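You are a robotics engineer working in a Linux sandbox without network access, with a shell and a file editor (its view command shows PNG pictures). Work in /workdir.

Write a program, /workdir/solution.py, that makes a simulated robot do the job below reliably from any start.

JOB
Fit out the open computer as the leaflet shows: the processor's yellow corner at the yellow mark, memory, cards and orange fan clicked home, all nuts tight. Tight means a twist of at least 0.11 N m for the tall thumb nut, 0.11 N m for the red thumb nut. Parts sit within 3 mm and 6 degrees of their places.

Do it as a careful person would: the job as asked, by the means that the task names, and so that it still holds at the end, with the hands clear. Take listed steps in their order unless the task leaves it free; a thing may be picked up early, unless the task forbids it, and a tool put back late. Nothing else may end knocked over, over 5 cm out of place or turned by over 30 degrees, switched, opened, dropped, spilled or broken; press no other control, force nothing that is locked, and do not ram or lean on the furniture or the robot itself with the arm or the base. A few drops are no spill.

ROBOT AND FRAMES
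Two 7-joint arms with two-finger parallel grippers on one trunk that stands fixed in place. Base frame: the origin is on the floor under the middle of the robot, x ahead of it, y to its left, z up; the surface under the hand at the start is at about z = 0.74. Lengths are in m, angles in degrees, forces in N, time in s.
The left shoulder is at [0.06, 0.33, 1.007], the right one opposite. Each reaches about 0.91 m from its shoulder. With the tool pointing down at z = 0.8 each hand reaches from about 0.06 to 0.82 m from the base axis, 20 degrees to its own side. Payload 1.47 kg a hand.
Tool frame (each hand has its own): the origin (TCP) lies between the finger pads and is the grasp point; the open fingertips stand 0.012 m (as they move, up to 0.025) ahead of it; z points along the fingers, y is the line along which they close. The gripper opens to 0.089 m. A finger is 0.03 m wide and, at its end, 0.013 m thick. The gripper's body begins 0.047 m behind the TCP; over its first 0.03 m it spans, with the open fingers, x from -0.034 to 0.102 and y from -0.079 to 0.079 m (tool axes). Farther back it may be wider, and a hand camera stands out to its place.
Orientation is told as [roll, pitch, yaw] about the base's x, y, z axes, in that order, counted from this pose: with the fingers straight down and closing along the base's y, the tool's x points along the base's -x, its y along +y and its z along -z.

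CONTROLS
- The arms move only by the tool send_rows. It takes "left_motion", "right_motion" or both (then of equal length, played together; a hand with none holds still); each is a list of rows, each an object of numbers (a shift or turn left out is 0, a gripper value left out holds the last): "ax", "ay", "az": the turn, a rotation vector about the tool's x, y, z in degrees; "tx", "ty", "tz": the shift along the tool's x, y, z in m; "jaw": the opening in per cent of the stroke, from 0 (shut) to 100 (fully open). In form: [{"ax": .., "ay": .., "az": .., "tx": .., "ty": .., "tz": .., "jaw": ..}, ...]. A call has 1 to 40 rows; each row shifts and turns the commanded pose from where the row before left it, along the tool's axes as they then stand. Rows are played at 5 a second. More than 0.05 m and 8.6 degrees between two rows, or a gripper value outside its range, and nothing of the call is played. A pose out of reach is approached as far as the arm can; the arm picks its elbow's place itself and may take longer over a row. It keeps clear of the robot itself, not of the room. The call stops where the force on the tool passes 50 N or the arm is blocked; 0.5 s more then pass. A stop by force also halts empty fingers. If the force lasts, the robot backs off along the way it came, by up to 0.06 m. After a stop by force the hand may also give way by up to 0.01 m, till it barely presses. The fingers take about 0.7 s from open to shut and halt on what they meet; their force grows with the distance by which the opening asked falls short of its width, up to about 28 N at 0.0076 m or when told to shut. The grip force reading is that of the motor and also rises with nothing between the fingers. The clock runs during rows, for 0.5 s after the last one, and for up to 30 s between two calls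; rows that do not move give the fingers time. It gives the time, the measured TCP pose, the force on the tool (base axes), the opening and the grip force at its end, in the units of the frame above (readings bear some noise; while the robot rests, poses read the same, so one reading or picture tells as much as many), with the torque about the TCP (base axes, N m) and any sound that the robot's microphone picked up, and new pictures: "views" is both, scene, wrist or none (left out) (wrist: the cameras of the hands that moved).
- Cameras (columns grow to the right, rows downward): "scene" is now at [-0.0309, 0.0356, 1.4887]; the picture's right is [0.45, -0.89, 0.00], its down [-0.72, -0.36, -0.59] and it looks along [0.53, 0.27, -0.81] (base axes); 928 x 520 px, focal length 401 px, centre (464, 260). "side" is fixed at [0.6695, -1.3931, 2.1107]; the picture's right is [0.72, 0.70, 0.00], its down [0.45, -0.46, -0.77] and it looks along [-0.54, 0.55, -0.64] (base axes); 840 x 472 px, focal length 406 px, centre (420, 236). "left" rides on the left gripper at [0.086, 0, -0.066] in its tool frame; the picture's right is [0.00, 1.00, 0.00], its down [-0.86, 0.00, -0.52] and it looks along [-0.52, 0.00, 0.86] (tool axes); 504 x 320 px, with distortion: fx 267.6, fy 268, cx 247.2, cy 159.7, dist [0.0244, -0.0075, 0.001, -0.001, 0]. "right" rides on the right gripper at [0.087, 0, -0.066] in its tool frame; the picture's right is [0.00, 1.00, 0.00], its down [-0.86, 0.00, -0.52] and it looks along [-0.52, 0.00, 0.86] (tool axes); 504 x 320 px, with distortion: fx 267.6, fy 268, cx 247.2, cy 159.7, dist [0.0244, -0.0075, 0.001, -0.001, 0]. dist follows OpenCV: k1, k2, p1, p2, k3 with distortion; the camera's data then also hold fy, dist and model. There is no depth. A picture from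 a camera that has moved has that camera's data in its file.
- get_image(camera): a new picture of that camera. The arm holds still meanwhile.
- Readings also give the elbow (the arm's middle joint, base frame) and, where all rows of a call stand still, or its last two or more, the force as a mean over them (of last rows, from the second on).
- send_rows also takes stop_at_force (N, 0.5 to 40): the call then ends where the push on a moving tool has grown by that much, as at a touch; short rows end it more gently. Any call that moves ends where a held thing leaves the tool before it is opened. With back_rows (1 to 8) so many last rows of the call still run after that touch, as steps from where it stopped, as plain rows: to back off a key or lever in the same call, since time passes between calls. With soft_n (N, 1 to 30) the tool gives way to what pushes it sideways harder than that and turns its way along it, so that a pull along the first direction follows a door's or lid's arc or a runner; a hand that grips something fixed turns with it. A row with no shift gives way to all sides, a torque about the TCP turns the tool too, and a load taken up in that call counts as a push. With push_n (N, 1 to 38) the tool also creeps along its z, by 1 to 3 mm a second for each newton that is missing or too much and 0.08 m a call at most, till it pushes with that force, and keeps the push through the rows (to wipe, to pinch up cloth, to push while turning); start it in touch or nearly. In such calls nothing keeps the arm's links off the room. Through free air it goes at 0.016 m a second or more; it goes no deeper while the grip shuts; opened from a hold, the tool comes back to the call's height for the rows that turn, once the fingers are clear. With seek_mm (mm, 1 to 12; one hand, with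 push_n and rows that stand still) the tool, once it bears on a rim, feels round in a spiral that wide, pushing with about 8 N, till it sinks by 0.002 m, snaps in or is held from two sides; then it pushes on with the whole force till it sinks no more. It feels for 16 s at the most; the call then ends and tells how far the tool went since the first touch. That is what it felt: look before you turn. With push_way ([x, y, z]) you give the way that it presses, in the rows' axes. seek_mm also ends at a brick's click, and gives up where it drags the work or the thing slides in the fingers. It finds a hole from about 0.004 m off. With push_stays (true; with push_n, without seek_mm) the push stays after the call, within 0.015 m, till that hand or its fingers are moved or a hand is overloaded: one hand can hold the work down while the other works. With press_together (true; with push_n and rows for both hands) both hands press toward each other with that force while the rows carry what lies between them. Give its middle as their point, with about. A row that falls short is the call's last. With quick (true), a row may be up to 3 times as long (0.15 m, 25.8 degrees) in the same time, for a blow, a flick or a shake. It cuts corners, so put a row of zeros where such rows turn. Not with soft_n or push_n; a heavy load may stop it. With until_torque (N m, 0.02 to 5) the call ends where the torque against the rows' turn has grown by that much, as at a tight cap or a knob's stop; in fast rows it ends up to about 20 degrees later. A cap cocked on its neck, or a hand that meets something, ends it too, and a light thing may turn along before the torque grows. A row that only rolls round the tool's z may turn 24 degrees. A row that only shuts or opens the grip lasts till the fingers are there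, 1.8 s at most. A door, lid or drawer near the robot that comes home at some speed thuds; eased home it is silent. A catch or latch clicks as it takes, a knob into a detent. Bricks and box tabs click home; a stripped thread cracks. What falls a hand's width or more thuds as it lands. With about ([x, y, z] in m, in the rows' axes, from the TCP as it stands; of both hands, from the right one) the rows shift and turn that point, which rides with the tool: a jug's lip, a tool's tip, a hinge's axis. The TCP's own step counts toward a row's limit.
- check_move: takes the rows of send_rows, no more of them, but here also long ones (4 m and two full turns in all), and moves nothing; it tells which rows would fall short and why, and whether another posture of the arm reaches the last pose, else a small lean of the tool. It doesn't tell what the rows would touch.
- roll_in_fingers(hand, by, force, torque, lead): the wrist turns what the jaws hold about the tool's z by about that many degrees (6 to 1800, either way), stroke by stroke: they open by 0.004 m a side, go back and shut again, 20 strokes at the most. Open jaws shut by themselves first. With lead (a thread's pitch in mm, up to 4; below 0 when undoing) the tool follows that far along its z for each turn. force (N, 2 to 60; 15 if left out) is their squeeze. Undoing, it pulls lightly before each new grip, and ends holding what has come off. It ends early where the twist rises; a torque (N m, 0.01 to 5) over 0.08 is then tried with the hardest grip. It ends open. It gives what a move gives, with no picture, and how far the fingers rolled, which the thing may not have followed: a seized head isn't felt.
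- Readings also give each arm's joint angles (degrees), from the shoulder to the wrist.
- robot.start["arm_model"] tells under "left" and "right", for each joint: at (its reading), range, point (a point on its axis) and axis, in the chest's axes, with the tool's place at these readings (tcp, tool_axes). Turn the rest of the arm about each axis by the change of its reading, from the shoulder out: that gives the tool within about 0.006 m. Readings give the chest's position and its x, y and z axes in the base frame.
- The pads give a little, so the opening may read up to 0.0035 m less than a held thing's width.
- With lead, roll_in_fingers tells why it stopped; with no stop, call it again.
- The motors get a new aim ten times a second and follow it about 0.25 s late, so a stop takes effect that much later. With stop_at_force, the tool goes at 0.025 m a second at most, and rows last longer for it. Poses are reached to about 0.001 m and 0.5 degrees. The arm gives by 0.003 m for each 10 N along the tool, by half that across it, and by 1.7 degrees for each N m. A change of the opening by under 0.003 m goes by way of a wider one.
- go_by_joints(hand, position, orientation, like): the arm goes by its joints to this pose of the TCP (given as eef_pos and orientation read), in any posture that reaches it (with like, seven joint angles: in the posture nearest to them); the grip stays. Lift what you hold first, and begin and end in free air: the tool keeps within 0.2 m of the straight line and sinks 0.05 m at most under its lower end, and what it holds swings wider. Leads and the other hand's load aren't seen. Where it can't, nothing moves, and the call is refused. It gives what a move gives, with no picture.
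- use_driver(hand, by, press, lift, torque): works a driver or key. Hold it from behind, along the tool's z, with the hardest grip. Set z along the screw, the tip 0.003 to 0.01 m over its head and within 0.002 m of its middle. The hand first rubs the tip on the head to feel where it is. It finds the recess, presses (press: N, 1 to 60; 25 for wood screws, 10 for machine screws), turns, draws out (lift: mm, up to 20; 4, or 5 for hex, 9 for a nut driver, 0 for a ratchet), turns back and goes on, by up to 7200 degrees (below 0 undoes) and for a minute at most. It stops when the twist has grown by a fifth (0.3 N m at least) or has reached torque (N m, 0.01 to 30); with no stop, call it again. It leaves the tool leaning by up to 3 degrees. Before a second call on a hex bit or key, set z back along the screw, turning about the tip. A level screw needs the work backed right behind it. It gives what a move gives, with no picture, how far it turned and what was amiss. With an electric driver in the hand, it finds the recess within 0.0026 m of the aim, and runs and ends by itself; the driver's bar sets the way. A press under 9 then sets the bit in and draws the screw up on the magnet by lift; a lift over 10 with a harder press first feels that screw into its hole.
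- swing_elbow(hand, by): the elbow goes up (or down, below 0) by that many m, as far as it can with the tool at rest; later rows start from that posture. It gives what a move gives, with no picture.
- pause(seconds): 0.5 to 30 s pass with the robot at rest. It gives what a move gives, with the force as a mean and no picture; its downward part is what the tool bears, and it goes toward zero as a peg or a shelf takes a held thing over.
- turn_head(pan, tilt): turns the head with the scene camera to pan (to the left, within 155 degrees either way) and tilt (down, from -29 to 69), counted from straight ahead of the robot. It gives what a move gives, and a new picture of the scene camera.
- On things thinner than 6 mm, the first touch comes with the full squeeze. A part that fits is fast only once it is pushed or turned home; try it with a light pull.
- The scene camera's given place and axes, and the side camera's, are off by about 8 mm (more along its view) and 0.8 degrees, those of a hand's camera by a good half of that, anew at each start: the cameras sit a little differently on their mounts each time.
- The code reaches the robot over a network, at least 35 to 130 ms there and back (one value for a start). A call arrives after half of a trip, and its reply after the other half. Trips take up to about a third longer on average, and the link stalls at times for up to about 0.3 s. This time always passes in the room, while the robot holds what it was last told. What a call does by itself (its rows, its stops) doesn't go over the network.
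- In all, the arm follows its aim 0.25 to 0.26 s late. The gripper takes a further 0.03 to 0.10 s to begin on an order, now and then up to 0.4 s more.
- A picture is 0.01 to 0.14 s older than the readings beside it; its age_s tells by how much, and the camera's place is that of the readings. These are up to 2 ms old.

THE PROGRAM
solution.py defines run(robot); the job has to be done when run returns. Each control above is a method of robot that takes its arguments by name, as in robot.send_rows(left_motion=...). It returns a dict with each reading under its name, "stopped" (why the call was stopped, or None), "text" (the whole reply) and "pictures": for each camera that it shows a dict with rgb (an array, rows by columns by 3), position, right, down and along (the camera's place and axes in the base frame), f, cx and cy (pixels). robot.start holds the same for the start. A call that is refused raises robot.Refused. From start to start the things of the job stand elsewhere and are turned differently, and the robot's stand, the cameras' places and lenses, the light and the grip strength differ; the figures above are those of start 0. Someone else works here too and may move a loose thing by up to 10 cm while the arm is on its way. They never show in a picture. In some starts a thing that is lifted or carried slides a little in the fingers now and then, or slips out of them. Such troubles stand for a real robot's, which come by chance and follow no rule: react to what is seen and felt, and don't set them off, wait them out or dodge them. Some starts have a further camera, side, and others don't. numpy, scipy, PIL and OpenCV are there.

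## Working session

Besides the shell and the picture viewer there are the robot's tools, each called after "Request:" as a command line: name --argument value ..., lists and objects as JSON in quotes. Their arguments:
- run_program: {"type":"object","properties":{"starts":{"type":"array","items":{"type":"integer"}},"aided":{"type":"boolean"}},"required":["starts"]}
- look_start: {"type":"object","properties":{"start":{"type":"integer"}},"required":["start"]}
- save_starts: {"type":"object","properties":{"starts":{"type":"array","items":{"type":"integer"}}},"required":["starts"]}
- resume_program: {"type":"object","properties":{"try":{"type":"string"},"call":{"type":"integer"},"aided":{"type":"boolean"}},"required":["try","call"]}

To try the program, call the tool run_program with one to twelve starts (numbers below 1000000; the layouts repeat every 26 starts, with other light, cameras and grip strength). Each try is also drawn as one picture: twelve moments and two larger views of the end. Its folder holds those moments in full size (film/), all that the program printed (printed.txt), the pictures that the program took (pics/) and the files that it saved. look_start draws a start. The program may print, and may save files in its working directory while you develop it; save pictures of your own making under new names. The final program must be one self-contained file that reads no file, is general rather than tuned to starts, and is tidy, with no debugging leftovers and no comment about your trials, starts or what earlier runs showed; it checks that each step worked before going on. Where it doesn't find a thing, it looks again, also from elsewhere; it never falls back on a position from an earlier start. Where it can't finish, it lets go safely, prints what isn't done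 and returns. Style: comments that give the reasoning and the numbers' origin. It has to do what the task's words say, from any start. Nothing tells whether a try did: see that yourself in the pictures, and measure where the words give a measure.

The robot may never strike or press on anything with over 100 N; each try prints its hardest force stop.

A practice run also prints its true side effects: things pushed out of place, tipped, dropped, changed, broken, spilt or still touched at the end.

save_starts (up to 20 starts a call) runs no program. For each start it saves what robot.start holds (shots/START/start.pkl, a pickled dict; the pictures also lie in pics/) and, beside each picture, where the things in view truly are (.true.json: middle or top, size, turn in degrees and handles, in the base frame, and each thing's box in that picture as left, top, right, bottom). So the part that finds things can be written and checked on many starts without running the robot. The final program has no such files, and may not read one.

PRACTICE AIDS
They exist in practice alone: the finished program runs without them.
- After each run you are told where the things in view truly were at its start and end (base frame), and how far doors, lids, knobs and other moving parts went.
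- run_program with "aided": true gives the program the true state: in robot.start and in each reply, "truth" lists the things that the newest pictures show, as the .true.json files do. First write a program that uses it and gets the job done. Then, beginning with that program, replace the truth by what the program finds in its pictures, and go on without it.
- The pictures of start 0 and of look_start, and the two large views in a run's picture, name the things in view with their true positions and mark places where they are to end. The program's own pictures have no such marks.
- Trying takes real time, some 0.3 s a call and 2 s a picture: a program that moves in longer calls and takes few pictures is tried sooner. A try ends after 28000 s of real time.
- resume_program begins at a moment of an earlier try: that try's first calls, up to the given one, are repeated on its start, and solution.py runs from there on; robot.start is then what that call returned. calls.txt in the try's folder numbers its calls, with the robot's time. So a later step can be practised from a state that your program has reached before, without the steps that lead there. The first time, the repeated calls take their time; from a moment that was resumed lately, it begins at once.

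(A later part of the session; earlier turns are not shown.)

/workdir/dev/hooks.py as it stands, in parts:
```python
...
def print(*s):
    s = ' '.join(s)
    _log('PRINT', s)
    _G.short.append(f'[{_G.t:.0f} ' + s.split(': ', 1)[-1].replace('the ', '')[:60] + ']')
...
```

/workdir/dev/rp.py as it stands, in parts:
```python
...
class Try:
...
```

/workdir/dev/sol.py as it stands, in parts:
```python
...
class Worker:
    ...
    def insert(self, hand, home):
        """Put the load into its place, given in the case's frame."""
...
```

View /workdir/tmp/a.png

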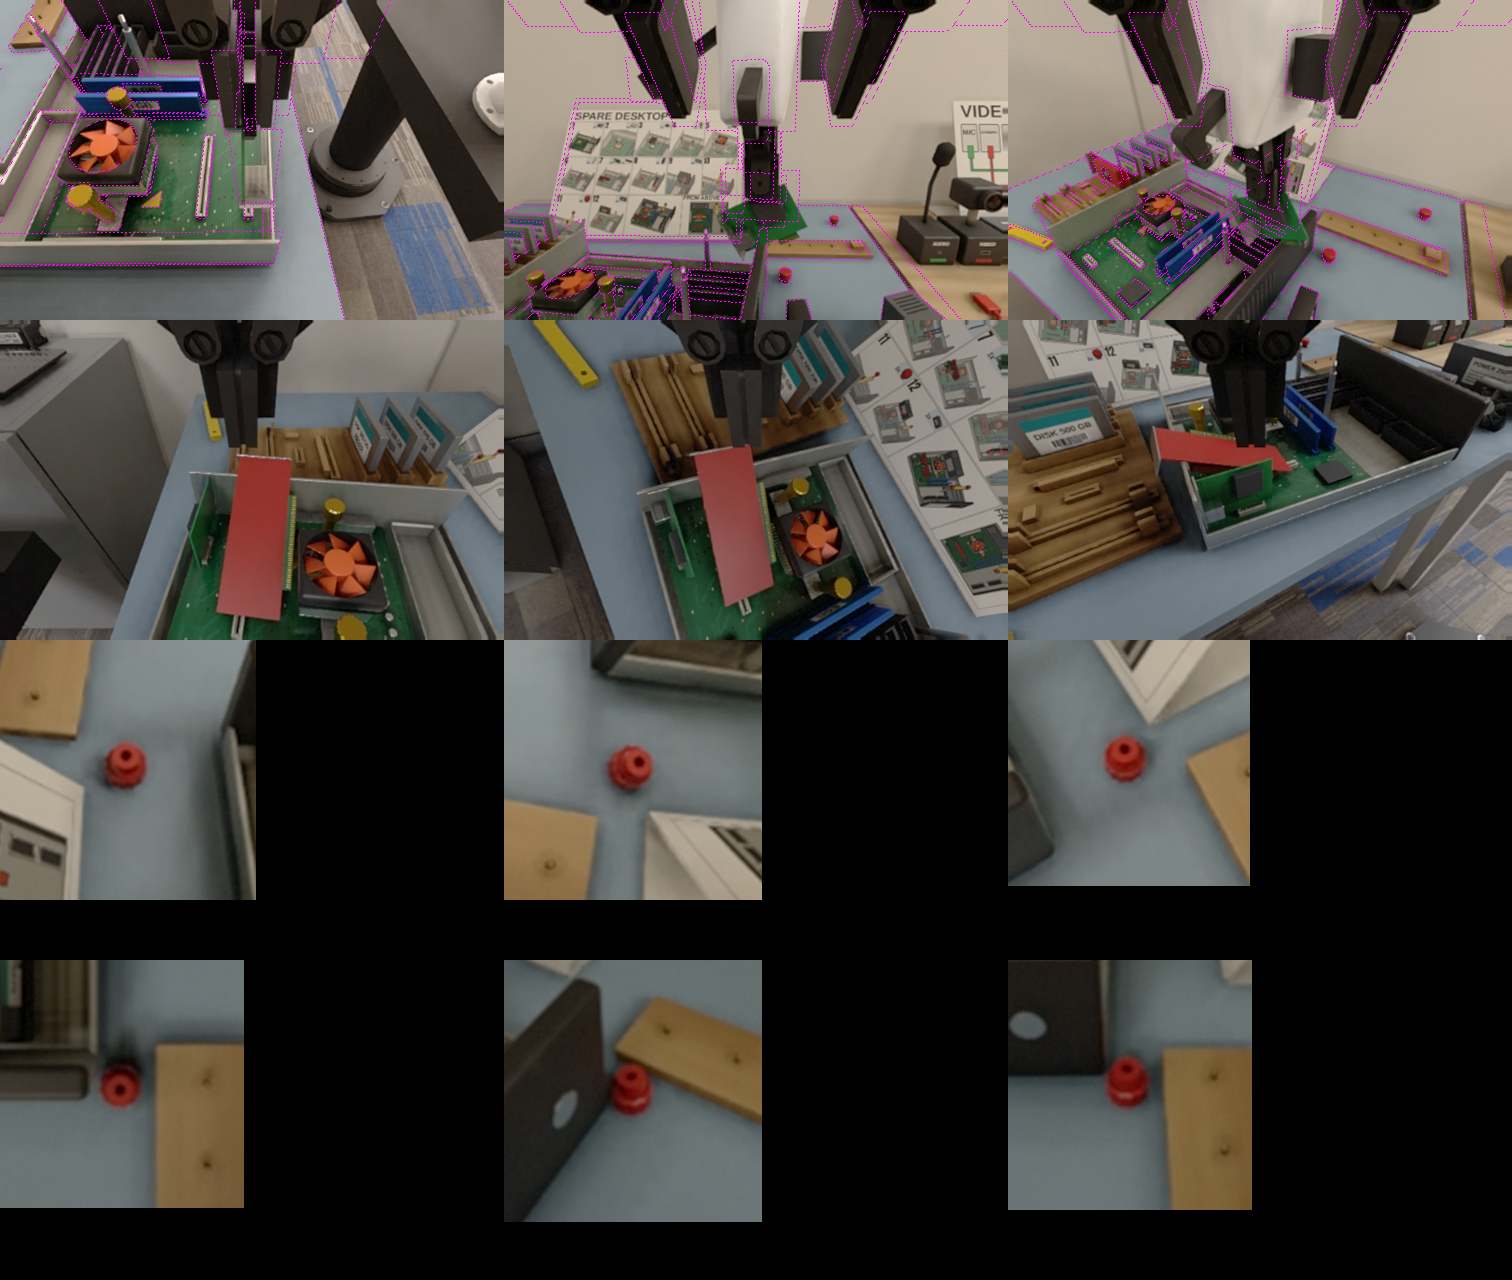

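```bash
cd /workdir; cat src/35_fit* src/40_search*; grep -a "rack" runs/034_start471/log.txt | cut -c1-160 | head -20
```

```text
def outline(view, thing, solids, owner):
    """The thing's edges that show in the view between two shades: points, normals and the shades."""
    model, T = thing.model, inverse(view.camera) @ thing.place(view.tools)
    points, ways = [apply(T, model.edge_point)], [model.edge_way @ T[:3, :3].T]
    rods = model.solids[model.solids.kind == ROD].at(T)
    axis, middle, radius = rods.T[:, :3, 2], rods.T[:, :3, 3], rods.half[:, :1]
    side = np.cross(axis, middle)
    sine = np.minimum(radius / (norm(side)[:, None] + 1e-9), 1)
    for sign, share in itertools.product((-1, 1), (-0.8, -0.4, 0, 0.4, 0.8)):  # where sight grazes a rod
        out = sign * np.sqrt(1 - sine ** 2) * unit(side) + sine * np.cross(axis, unit(side))
        points.append(middle + radius * out + share * rods.half[:, 2:] * axis)
        ways.append(axis)
    points, ways = np.vstack(points), np.vstack(ways)
    pixels = view.project(points)
    along = view.project(points + 0.1 * ways) - pixels
    keep = np.flatnonzero((points[:, 2] > 20) & view.inside(pixels, 6)
                          & (norm(along) * points[:, 2] > 0.025 * view.focal[0]))
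    keep = keep[cast(view.rays(pixels[keep]), solids)[0] > points[keep, 2] - 0.7]
    points, pixels, normals = points[keep], pixels[keep], unit(along[keep])[:, ::-1] * (1, -1)
    probes = pixels + np.array([-0.3, -1.8, 0.3, 1.8])[:, None, None] * normals
    _, hit, shades = (a.reshape(4, -1) for a in view.render(probes.reshape(-1, 2), solids))
    keep = ((shades[0] == shades[1]) & (shades[2] == shades[3]) & (shades[0] != shades[2])
            & ((np.append(owner, -1)[hit] != owner[-1]) & (shades // 2 != PRINT // 2)).all(0))
    return apply(inverse(T), points[keep]), normals[keep], shades[::2, keep]


def find_edges(view, pixels, normals, shades, reach):
    """How far along each normal, up to `reach` pixels, the picture has that edge, and how clearly."""
    steps = np.arange(-reach - 3, reach + 4)
    line = pixels[:, None] + steps[:, None] * normals[:, None]
    aside = normals[:, None, ::-1] * (1, -1)
    colour = sum(cv2.remap(view.rgb, (line + k * aside).astype(np.float32), None, cv2.INTER_LINEAR,
                           borderMode=cv2.BORDER_REPLICATE) * (view.gain / 3) for k in (-1, 0, 1))
    slope = norm(colour[:, 2:] - colour[:, :-2])[:, 1:-1]
    codes = colour_codes(colour)
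    lean = np.clip(LIKE[codes, shades[0][:, None]].astype(float) - LIKE[codes, shades[1][:, None]], -3, 3)
    change = (lean[:, :-6] + lean[:, 1:-5] - lean[:, 5:-1] - lean[:, 6:]) / 2
    before, peak, after = slope[:, :-2], slope[:, 1:-1], slope[:, 2:]
    clear = ((peak >= before) & (peak > after)) * peak ** 2 / (peak ** 2 + 15 ** 2) / (1 + np.exp(1.5 - change))
    pick = np.arange(len(pixels)), (clear / (1 + (steps[3:-3] / reach) ** 2)).argmax(1)
    fraction = (after - before)[pick] / (2 * (2 * peak - before - after)[pick] + 1e-6)
    return steps[3:-3][pick[1]] + np.clip(fraction, -0.5, 0.5), clear[pick]


LOOSE = np.array([10, 10, 10, 10, 10, 10.0])
PLUMB = np.array([10, 10, 10, 0.002, 0.002, 10])
LEVEL = np.array([10, 10, 0.01, 0.002, 0.002, 10])
READING = 0.4  # scatter of a view's position: the mean of two readings that scatter by 0.55


def fit(things, views, others, spreads=None, reaches=(6, 4, 3, 2), shaky=False, calibrate=False):
    """Move the things until their edges lie on those in the views (Gauss-Newton).

    `spreads` tell how far each thing may be from where it now is (mm and degrees).  With
    `shaky` each view may shift by the noise of its reading, and with `calibrate` the
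    camera's mount is fitted too.  Returns the share of edge points that were met, and their number.
    """
    count, first = len(things), [t.T for t in things]
    known = things + [t for t in others if t not in things and t.T is not None]
    spread = np.concatenate([*(spreads or [LOOSE] * count), [5, 5, 5, 1, 1, 1] if calibrate else [1e-4] * 6,
                             [READING if shaky else 1e-4] * 3 * len(views)])
    moved = np.concatenate([np.zeros(6 * count + 6), *(view.shift * shaky for view in views)])
    for reach in reaches:
        seen = []
        for v, view in enumerate(views):
            solids, owner = view.scene(known)
            seen += [(k, v, *outline(view, t, solids, owner)) for k, t in enumerate(things)]
        for _ in range(2):
            met, H, g = np.zeros(2), np.diag(spread ** -2.0), -moved / spread ** 2
            for k, v, points, normals, shades in seen:
                if not len(points):
                    continue
                view, thing = views[v], things[k]
                T = thing.place(view.tools)
                p = apply(inverse(view.camera) @ T, points)
                miss, clear = find_edges(view, view.project(p), normals, shades, reach)
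                weight = clear / (1 + (3 * miss / reach) ** 2) ** 2
                # Met is within the 0.7 pixels that an edge is found to and the 0.25 mm that a model is good to.
                met += np.sum((np.abs(miss) < 0.7 + 0.25 * view.focal[0] / p[:, 2]) & (clear > 0.2)), len(points)
                pull = normals * view.focal / p[:, 2:]  # pixels along the normal for each mm
                pull = np.column_stack([pull, -np.sum(pull * p[:, :2], 1) / p[:, 2]])
                world = pull @ view.camera[:3, :3].T
                own = world @ (T @ inverse(thing.T))[:3, :3]
                tool = -pull @ view.mount[:3, :3].T
                J = np.hstack([own, np.radians(np.cross(points @ thing.T[:3, :3].T, own)),
                               tool, np.radians(np.cross(p @ view.mount[:3, :3].T, tool)),
                               -world * (thing.hand != view.hand)])
                at = np.r_[6 * k:6 * k + 6, 6 * count:6 * count + 6, 6 * count + 6 + 3 * v + np.arange(3)]
                H[np.ix_(at, at)] += J.T @ (J * weight[:, None])
                g[at] += J.T @ (weight * miss)
            for k, thing in enumerate(things):  # what is nearly on the table rests on it, if only by a corner
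                if thing.hand is None and thing.model.loose and (height := lowest(thing.model, thing.T) - TABLE) < 1.5:
                    J = (lowest(thing.model, nudged(thing.T, np.eye(6) / 2)) - lowest(thing.model, nudged(thing.T, -np.eye(6) / 2)))
                    H[6 * k:6 * k + 6, 6 * k:6 * k + 6] += 20 * np.outer(J, J)
                    g[6 * k:6 * k + 6] -= 20 * height * J
            moved += (step := np.linalg.solve(H, g))
            for k, thing in enumerate(things):
                thing.T = nudged(first[k], moved[6 * k:6 * k + 6])
            if calibrate:
                views[0].mount[:] = nudged(views[0].mount, step[6 * count:6 * count + 6])
            for view, shift in zip(views, step[6 * count + 6:].reshape(-1, 3)):
                view.tools[view.hand][:3, 3] += shift
                view.shift += shift
    return met[0] / (met[1] + 5), met[1]


def best_fit(thing, views, others, options, reaches=(6, 4, 3, 2), shaky=False):
    """Fit the thing from each option of pose, spread and favour; returns the share of edges met.

    The freer a fit, the more edges it meets by chance, so their number is weighed by the favour.
    """
    results = []
    for thing.T, spread, favour in options:
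        share, count = fit([thing], views, others, [spread], reaches, shaky)
        results.append((favour * share * (count + 5), share, thing.T))
    _, share, thing.T = max(results, key=lambda result: result[0])
    return share
class Canvas:
    """A view at half size, painted over with the known things, to tell what is not yet explained."""

    def __init__(self, view, things):
        self.view = view
        self.pixels, colours = view.grid(2)
        self.shape = tuple((view.size[::-1] + 1) // 2)
        self.codes = colour_codes(colours * view.gain)
        solids, owner = view.scene([t for t in things if t.T is not None])
        self.depth, hit, shade = view.render(self.pixels, solids)
        # Nothing counts where a gripper is, or the leaflet with its pictures of the parts.
        self.depth[(np.append(owner, -1)[hit] == owner[-1]) | (shade // 2 == PRINT // 2)] = 0
        self.now = np.maximum(LIKE[self.codes, np.where(hit < 0, PRINT, shade)], 0).astype(np.float32)

    def paint(self, thing, keep=False):
        """Over the pixels that the thing covers: what they gain, their likelihood and their number."""
        T = inverse(self.view.camera) @ thing.place(self.view.tools)
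        if thing.model.loose and not self.view.may_show(T[:3, 3], thing.model.radius):
            return 0, 0, 0
        solids = thing.model.solids.at(T)
        corners = self.view.project(solids.corners().reshape(-1, 3))
        low, high = np.clip([corners.min(0) / 2, corners.max(0) / 2 + 1], 0, self.shape[::-1]).astype(int)
        at = np.add.outer(np.arange(low[1], high[1]) * self.shape[1], np.arange(low[0], high[0])).ravel()
        depth, hit, shade = self.view.render(self.pixels[at], solids)
        shows = (hit >= 0) & (depth < self.depth[at] + 0.5)
        at, like = at[shows], LIKE[self.codes[at[shows]], shade[shows]].astype(np.float32)
        gain = np.maximum(like - self.now[at], -3) @ STRESS[shade[shows]]
        if keep:
            self.depth[at], self.now[at] = depth[shows], np.maximum(like, 0)
        return gain, like.sum(), len(at)

    def gains(self, shades, blur):
        """For each of the shades, a blurred picture of what it would gain at each pixel."""
        gains = np.maximum(LIKE[self.codes[:, None], shades].T - self.now, -0.8 / blur) * (self.depth > 0)
        return np.array([cv2.GaussianBlur(g.reshape(self.shape), (0, 0), blur).ravel() for g in gains])

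    def index(self, points):
        """The pixel of each point (camera's frame), and whether the point shows there."""
        scale = 0.5 / np.maximum(points[..., 2], 1)
        column, row = ((points[..., i] * scale * float(self.view.focal[i]) + float(self.view.centre[i] + 1) / 2).astype(np.int32)
                       for i in (0, 1))
        shows = (column > 0) & (column < self.shape[1]) & (row > 0) & (row < self.shape[0]) & (points[..., 2] > 20)
        at = (row * self.shape[1] + column) * shows
        return at, shows & (points[..., 2] < self.depth[at] + 6)


def votes(canvases, shades, points):
    """For each point, the mean gain of the best of the shades over the views that show it."""
    total, count = np.zeros((2, len(points)))
    for canvas in canvases:
        at, shows = canvas.index(apply(inverse(canvas.view.camera), points))
        total += canvas.gains(shades, 1).max(0)[at] * shows
        count += shows
    return total / (count + 0.7)


def floor_grid(x, y, step=8):
    return np.stack(np.meshgrid(np.arange(*x, step), np.arange(*y, step), [TABLE], indexing='ij'), -1)[:, :, 0]


def find_table(views):
    """The table's extents in x and y: the rectangle that holds the most of its colour."""
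    grid = floor_grid((150, 1100), (-350, 1000))
    blank = Thing(Model('blank', [box(ANY, (150, 1100), (-350, 1000), (0, TABLE))], 1), np.eye(4))
    vote = votes([Canvas(v, [blank]) for v in views], [CLOTH], grid.reshape(-1, 3)).reshape(grid.shape[:2])
    worth = np.where(vote > 0.7, 1, -0.1)
    spans = [slice(None)] * 2
    for axis in (1, 0, 1, 0):
        spans[axis] = slice(None)
        total = np.append(0, np.cumsum(worth[tuple(spans)].sum(1 - axis)))
        end = np.argmax(total - np.minimum.accumulate(total))
        spans[axis] = slice(total[:end + 1].argmin(), end)
    top = grid[tuple(spans)]
    return np.array([top[0, 0, :2] - 4, top[-1, -1, :2] + 4]).T


def lowest(model, T):
    """Height of the model's lowest point."""
    solids = model.solids
    up = (T[..., None, 2:3, :3] @ solids.T[:, :3, :3])[..., 0, :] * solids.half
    down = np.where(solids.kind == ROD, norm(up[..., :2]) + np.abs(up[..., 2]), np.abs(up).sum(-1))
    return (T[..., 2, :3] @ solids.T[:, :3, 3].T - down).min(-1) + T[..., 2, 3]


SIDES_UP = pose(turn=[0 * X, 180 * X, 90 * X, -90 * X, 90 * Y, -90 * Y])


def guesses(model, canvases, x, y, count, free):
    """Random poses about the places that have the model's paints: at rest, or if `free` also leaning or raised."""
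    grid = floor_grid(x, y)
    heights = np.array([4, 18, 36, 56])
    points = grid.reshape(-1, 3) + heights[:, None, None] * Z
    vote = votes(canvases, model.shades, points.reshape(-1, 3)).reshape(-1, *grid.shape[:2]).max(0)
    vote = cv2.GaussianBlur(np.clip(vote, 0, 0.8), (0, 0), 0.3 + model.radius / 40)
    chance = (vote.ravel() + 1e-6) ** 4
    turn = np.tile(np.eye(4), (count, 1, 1))
    lift = np.zeros(count)
    if model.loose:
        turn[:count // 2] = SIDES_UP[RANDOM.integers(6, size=count // 2)]
    if free:
        leans = RANDOM.normal(size=(count, 3)) * (25, 25, 0) * (RANDOM.random((count, 1)) < 0.4)
        turn = pose(turn=leans) @ turn
        lift = RANDOM.choice([0, 0, 0, 6, 12, 12, 20, 30], count)
    T = spin(Z, RANDOM.uniform(-model.yaw, model.yaw, count)) @ turn
    spots = grid.reshape(-1, 3)[RANDOM.choice(len(chance), count, p=chance / chance.sum())]
    return shifted(T, spots + RANDOM.uniform(-4, 4, (count, 3)) * (1, 1, 0) + np.outer(lift - lowest(model, T), Z))


def rough_worth(model, poses, canvases, maps, share):
    """What each pose would gain, by a share of the model's skin points, and how well it is seen."""
    count = int(len(model.skin) * share)
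    skin, normal = model.skin[:count].astype(np.float32), model.normal[:count].astype(np.float32)
    shade = np.searchsorted(model.shades, model.paint[:count]) + (poses[:, 2, :3] @ normal.T < 0.55)
    total, weight = np.zeros((2, len(poses)))
    for canvas, gains in zip(canvases, maps):
        T = (inverse(canvas.view.camera) @ poses).astype(np.float32)
        some = np.flatnonzero(canvas.view.may_show(T[:, :3, 3], model.radius))
        T = T[some]
        at, shows = canvas.index(apply(T, skin))
        eye = inverse(T)[:, :3, 3]
        facing = np.maximum(eye @ normal.T - np.sum(skin * normal, 1), 0) / norm(eye)[:, None]
        total[some] += (gains[shade[some], at] * shows * facing) @ STRESS[model.paint[:count]] * 300 / norm(eye)
        weight[some] += 300 / norm(eye) * shows.mean(1)
    sunk = np.maximum(TABLE - 3 - lowest(model, poses), 0)
    return total * np.exp(-sunk / 10), np.sqrt(weight + 1)


def gap_of(thing, others):
    """How far the thing floats above all others or, below 0, is sunk in one; the rack has slots for that."""
    gaps = [(clearance(thing.model.solids, thing.T, t.model.solids.at(t.T))[0], t.model is RACK)
            for t in others if t is not thing and t.T is not None and t.hand is None]
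    return min(max(gap, 0) if slotted else gap for gap, slotted in gaps)


def worth(thing, canvases, others):
    """The exact gain of the thing, tempered by how well it is seen and by how it is borne."""
    gain, _, pixels = np.array([c.paint(thing) for c in canvases]).T
    far = np.array([norm(c.view.camera[:3, 3] - thing.T[:3, 3]) for c in canvases])
    seen = np.sum(300 / far * np.minimum(3 * pixels * far ** 2 / (np.max(pixels * far ** 2) + 1), 1))
    return max(np.sum(gain * far), 1) / np.sqrt(seen + 1) * np.interp(gap_of(thing, others), (-15, -5, 3, 8), (0.3, 1, 1, 0.7))


def likeness(thing, canvases):
    """How well the pixels that the thing would cover have its colours, and are better for it."""
    gain, like, pixels = np.sum([c.paint(thing) for c in canvases], 0)
    return gain / (pixels + 20)


def facing(thing, views, most):
    """The views that show the most of the thing from the nearest."""
    shown = []
    for view in views:
        points = apply(inverse(view.camera) @ thing.place(view.tools), thing.model.skin[:40])
        points = points[(points[:, 2] > 20) & view.inside(view.project(points))]
        free = cast(points / points[:, 2:], view.grippers.at(inverse(view.camera)))[0] > points[:, 2]
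        shown.append(np.sum(free / norm(points)))
    return [views[i] for i in np.argsort(shown)[::-1][:most] if shown[i] > 0]


def search(model, canvases, others, x, y, seeds, free):
    """The best place for one more thing of this model within the ranges x and y.

    Random guesses and the seeds climb uphill, ever fewer and in ever finer steps.
    Returns the thing, its likeness and its share of edges met.
    """
    T = np.vstack([guesses(model, canvases, x, y, 3000, free), np.reshape(seeds, (-1, 4, 4))])
    step = np.array([1, 1, 0.6, 1, 1, 1] if free else [1, 1, 0, 0, 0, 1])
    step = step * np.repeat([2 + model.radius / 15, 3 + 200 / model.radius], 3)
    for keep, rounds, blur, share, size in ((120, 4, 1.7, 0.3, 1), (24, 7, 1.1, 0.6, 0.6), (10, 10, 0.6, 1, 0.3)):
        maps = [c.gains(model.shades, blur) for c in canvases]
        T = distinct(model, T[np.argsort(-np.divide(*rough_worth(model, T, canvases, maps, share)))], keep)
        if keep < 100:
            T = np.vstack([T, (T[:2, None] @ model.lookalikes[1:4]).reshape(-1, 4, 4)])
        for _ in range(rounds):
            steps = RANDOM.normal(size=(len(T), 8, 6)) * step * size * (RANDOM.random((len(T), 8, 6)) < 0.5)
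            steps[:, 0] = 0
            tries = nudged(T[:, None], steps)
            value = rough_worth(model, tries.reshape(-1, 4, 4), canvases, maps, share)[0]
            T = tries[np.arange(len(T)), value.reshape(len(T), -1).argmax(1)]
    return polish(model, T, canvases, others)


def polish(model, poses, canvases, others):
    """Fit the best few of the poses, then the lookalikes of the winner, by their edges."""
    views = [c.view for c in canvases]

    def best(poses, count):
        return sorted((Thing(model, T) for T in poses), key=lambda t: -worth(t, canvases, others))[:count]

    def fitted(few):
        met = [refit(thing, views, others) for thing in few]
        return max(zip(few, met), key=lambda pair: worth(pair[0], canvases, others) * (pair[1] + 0.1))

    thing, met = fitted(best(poses, 3))
    if met > 0.15:
        thing, met = fitted(best(thing.T @ model.lookalikes, 2) + [Thing(model, at_rest(thing, upright=True))])
    return thing, likeness(thing, canvases), met


def distinct(model, poses, count):
    """The first of the poses, leaving out those that all but repeat an earlier one."""
    poses = poses[:5 * count]
    marks = apply(poses, model.skin[:4]).reshape(-1, 12)
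    poses = poses[~np.tril(norm(marks[:, None] - marks) < 6, -1).any(1)]
    crowd = np.tril(norm(poses[:, None, :3, 3] - poses[:, :3, 3]) < model.radius, -1).sum(1)
    return poses[np.argsort(crowd > count // 4, kind='stable')[:count]]


def levelled(thing, ups=SIDES_UP[:, 2, :3]):
    """The pose nearest to the thing's own in which one of these directions of it points up."""
    up = thing.T[:3, :3] @ ups[np.argmax(ups @ thing.T[2, :3])]
    return nudged(thing.T, np.append(0 * Z, unit(np.cross(up, Z)) * angle(up, Z)))


def at_rest(thing, upright=False):
    T = levelled(thing, Z[None] if upright else thing.model.ups)
    return shifted(T, (TABLE - lowest(thing.model, T)) * Z)


def stray(thing, T):
    """How far the corners of the thing are from where the pose would have them."""
    return norm(apply(thing.T, thing.model.corners) - apply(T, thing.model.corners)).max()


def freedom(thing):
    """How a thing may move in a fit: one that nearly rests on the table, or is nearly level, is set so."""
    for T, most, spread in ((at_rest(thing), 2.5 if thing.model.loose else np.inf, LEVEL), (levelled(thing), 1.0, PLUMB)):
        if stray(thing, T) < most:
            thing.T = T
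            return spread
    return LOOSE


def refit(thing, views, others):
    """Fit one thing by its edges; the search leaves a large one some 15 pixels off."""
    views = facing(thing, views, 6 if thing.model.loose else 10)
    if not thing.model.loose:
        return fit([thing], views, others, [freedom(thing)], (16, 13, 10, 6, 4, 2))[0]
    fit([thing], views, others)
    return fit([thing], views, others, [freedom(thing)], (2,))[0]


def settle(thing, views, others):
    """Fit a thing to close views: at rest on the table, or level, unless these plainly fit worse."""
    rest, level = at_rest(thing), levelled(thing)
    borne = gap_of(thing, [t for t in others if t.model.name != 'table']) < 3  # else nothing could hold it up
    options = [(T, spread, favour) for T, spread, favour in (
        (rest, LEVEL, 1.1 if borne else 1.6), (level, PLUMB, 1.08), (thing.T, LOOSE, 1)) if stray(thing, T) < 9]
    return best_fit(thing, views, others, options, (4, 3, 2), shaky=True)
 102.4 c  67 #51       search rack like -0.52 met 0.17 gap -0 at [495.8 546.6 740. ] yaw -179 tilt 0
 102.4 c 256 #51       search rack like 1.20 met 0.30 gap -8 at [531.7 547.4 740. ] yaw -179 tilt 0
2399.7 c 878 #1105       search rack like 1.85 met 0.31 gap -0 at [528.3 546.6 740. ] yaw 1 tilt 0
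2399.7 c 906 #1105       search rack like 2.05 met 0.32 gap -0 at [528.3 546.6 740. ] yaw 1 tilt 0
2745.3 c 985 #1281       search rack like 2.12 met 0.33 gap 0 at [529.1 546.3 740. ] yaw 1 tilt 0
2745.3 c1019 #1281       search rack like 2.12 met 0.33 gap 0 at [529.1 546.3 740. ] yaw 1 tilt 0
```

```bash
cd /workdir; grep -a "search graphics" runs/034_start484/log.txt | tail -22 | cut -c1-140; grep -a "search orange" runs/034_start482/log.txt | cut -c1-140 | tail -12;  grep -a "search clamp" runs/034_start481/log.txt | cut -c1-140 | tail -8; cat > tmp/a3.py <<'E'
import sys; sys.path.insert(0,'dev')
from rp import *
for s,nm,t0,t1 in ((482,'orange',640,1080),(481,'clamp',1670,2000),(487,'red',2700,3400),(490,'red',1420,1900)):
    t=Try(f'034_start{s}'); seen=None; now=0
    for e in t.ev:
        if e[0]=='act': now=e[-1]['readings']['time_s']
        if e[0]=='view' and t0-150<now<t1:
            r=sorted({(*np.round(np.array(o['centre'])*1000).astype(int).tolist(),o['tilt']) for o in e[2]['truth'] or [] if nm in o['name']})
            if r and r!=seen: print(s,round(now),e[1],r,end='; '); seen=r
    print()
E
python3 tmp/a3.py | cut -c1-700
```

```text
2114.6 c 913 #945        search graphics card like -2.72 met 0.05 gap -0 err [-132.   238.5  -15.9] yaw 80/-97 tilt 161/90 BAD
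2114.6 c 918 #945        search graphics card like -2.83 met 0.00 gap -73 err [ 103.  -278.7  -55.2] yaw 170/-97 tilt 143/90 BAD
2114.6 c 925 #945        search graphics card like 0.97 met 0.66 gap -6 err [ -2.3 -12.7  -4.4] yaw -97/-97 tilt 90/90 BAD
2114.6 c 929 #945        search graphics card like 0.00 met 0.00 gap -0 err [360.4  84.   40.9] yaw 22/-97 tilt 106/90 BAD
2352.1 c 991 #1026       search graphics card like -2.81 met 0.08 gap -35 err [  76.7 -214.   -11.7] yaw 51/-97 tilt 164/90 BAD
2352.1 c 993 #1026       search graphics card like -2.44 met 0.05 gap 0 err [-105.3  117.2  -14.9] yaw -20/-97 tilt 178/90 BAD
2352.1 c 994 #1026       search graphics card like -1.56 met 0.09 gap -19 err [ 31.  -44.5 -15.2] yaw 114/-97 tilt 6/90 BAD
2352.1 c 995 #1026       search graphics card like -2.95 met 0.01 gap -7 err [ 189.5 -167.    11.2] yaw 179/-97 tilt 78/90 BAD
2368.5 c 999 #1034       search graphics card like 0.92 met 0.86 gap -16 err [-0.2 -0.9  1.1] yaw -97/-97 tilt 89/90
2368.5 c1002 #1034       search graphics card like 0.92 met 0.85 gap -16 err [-0.2 -0.9  1.1] yaw -97/-97 tilt 89/90
2368.5 c1004 #1034       search graphics card like 0.92 met 0.86 gap -16 err [-0.2 -0.9  1. ] yaw -97/-97 tilt 89/90
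2368.5 c1006 #1034       search graphics card like 0.92 met 0.85 gap -16 err [-0.2 -0.9  1.1] yaw -97/-97 tilt 89/90
2437.7 c1020 #1077       search graphics card like 0.86 met 0.82 gap -16 err [-0.1 -0.8  0.8] yaw -97/-97 tilt 89/90
2437.7 c1023 #1077       search graphics card like 0.00 met 0.00 gap -4 err [392.3 -85.5  25. ] yaw 166/-97 tilt 90/90 BAD
2437.7 c1027 #1077       search graphics card like 0.86 met 0.82 gap -16 err [-0.1 -0.8  0.8] yaw -97/-97 tilt 89/90
2437.7 c1030 #1077       search graphics card like -2.86 met 0.03 gap 6 err [-130.  -342.2   13.8] yaw 46/-97 tilt 8/90 BAD
2437.7 c1033 #1077       search graphics card like 0.67 met 0.00 gap -55 err [415.2 -84.1 -33.3] yaw 105/-97 tilt 138/90 BAD
2437.7 c1038 #1077       search graphics card like 0.86 met 0.82 gap -16 err [-0.1 -0.8  0.8] yaw -97/-97 tilt 89/90
2437.7 c1040 #1077       search graphics card like 0.00 met 0.00 gap 30 err [-147.   371.1   68.1] yaw 50/-97 tilt 94/90 BAD
2437.7 c1044 #1077       search graphics card like -2.79 met 0.05 gap 13 err [-156.1 -556.7   26.1] yaw -99/-97 tilt 79/90 BAD
2437.7 c1049 #1077       search graphics card like 0.57 met 0.56 gap -8 err [-1.3 -9.8 -3.5] yaw -97/-97 tilt 90/90 BAD
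2437.7 c1051 #1077       search graphics card like 0.00 met 0.00 gap 25 err [448.8  65.   57.2] yaw -78/-97 tilt 119/90 BAD
1062.8 c 465 #489        search orange fan like -0.26 met 0.17 gap -13 err [-115.2 -339.2  -13.5] yaw 119/157 tilt 95/96 BAD
1062.8 c 469 #489        search orange fan like -1.71 met 0.22 gap -0 err [ -5.6 280.5 -14.2] yaw -61/157 tilt 89/96 BAD
1062.8 c 473 #489        search orange fan like -0.08 met 0.16 gap -20 err [-119.1 -340.1  -13.9] yaw 116/157 tilt 106/96 BAD
1062.8 c 478 #489        search orange fan like 0.03 met 0.48 gap -1 err [-0.3 -0.5 -1. ] yaw 180/157 tilt 84/96
1062.8 c 481 #489        search orange fan like -1.93 met 0.13 gap -20 err [-48.4 302.7 -11.3] yaw 63/157 tilt 52/96 BAD
1062.8 c 484 #489        search orange fan like -1.71 met 0.14 gap 5 err [-300.5  322.    -2.3] yaw -122/157 tilt 107/96 BAD
1062.8 c 489 #489        search orange fan like 0.29 met 0.12 gap -27 err [ -26.  -125.7   -9.6] yaw 169/157 tilt 123/96 BAD
1062.8 c 494 #489        search orange fan like 0.03 met 0.47 gap -2 err [-0.3 -0.5 -1.2] yaw 158/157 tilt 85/96
1062.8 c 497 #489        search orange fan like -1.82 met 0.07 gap -20 err [-40.3 280.2 -24.8] yaw -3/157 tilt 16/96 BAD
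1110.3 c 503 #498        search orange fan like 0.38 met 0.49 gap -2 err [-0.2 -0.  -2.4] yaw 157/157 tilt 85/96
1110.3 c 506 #498        search orange fan like 0.16 met 0.30 gap -7 err [ 0.4  0.3 -7.8] yaw 160/157 tilt 83/96 BAD
1110.3 c 508 #498        search orange fan like 0.35 met 0.47 gap -1 err [-0.3 -0.4 -1.8] yaw -22/157 tilt 85/96
1991.7 c 713 #926        search clamp bar like 0.00 met 0.00 gap -10 err [  13.2 -334.9  -76.9] yaw 95/180 tilt 0/0 BAD
1991.7 c 718 #926        search clamp bar like 13.46 met 0.81 gap -11 err [-0.1 -0.1  1. ] yaw -90/180 tilt 180/0
1991.7 c 721 #926        search clamp bar like 0.00 met 0.00 gap -34 err [-152.4  243.6  -96.2] yaw -177/180 tilt 162/0 BAD
1991.7 c 723 #926        search clamp bar like 0.00 met 0.00 gap 2 err [333.5 368.7 -47.6] yaw 134/180 tilt 53/0 BAD
1991.7 c 727 #926        search clamp bar like -7.46 met 0.09 gap -9 err [-20.  -34.7 -76.9] yaw -180/180 tilt 0/0 BAD
1991.7 c 732 #926        search clamp bar like 13.46 met 0.81 gap -11 err [-0.1 -0.1  1. ] yaw 90/180 tilt 180/0
1991.7 c 734 #926        search clamp bar like 0.00 met 0.00 gap 8 err [310.4 376.4 -11.8] yaw 155/180 tilt 68/0 BAD
2036.8 c 740 #935        search clamp bar like 14.12 met 0.66 gap -10 err [-0.6 -0.7  0.4] yaw -90/180 tilt 180/0
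482 503 77 [(569, -17, 749, 0)]; 482 625 97 [(572, 277, 785, 96)]; 
481 1536 234 [(288, 550, 745, 0)]; 481 1663 255 [(498, 173, 822, 0)]; 

490 1286 202 [(681, 96, 760, 0)]; 490 1364 218 [(632, 4, 750, 180), (681, 96, 760, 0)]; 490 1364 219 [(681, 96, 760, 0)]; 490 1364 220 [(632, 4, 750, 180), (681, 96, 760, 0)]; 490 1413 227 [(462, 168, 837, 0), (632, 4, 750, 180)]; 490 1586 253 [(439, 20, 929, 100), (462, 168, 837, 0)]; 490 1609 256 [(462, 168, 837, 0), (468, 14, 750, 0)]; 490 1609 257 [(462, 168, 837, 0)]; 490 1651 258 [(462, 168, 837, 0), (468, 14, 750, 0)]; 490 1651 280 [(462, 168, 837, 0)]; 490 1651 281 [(462, 168, 837, 0), (468, 14, 750, 0)]; 
```

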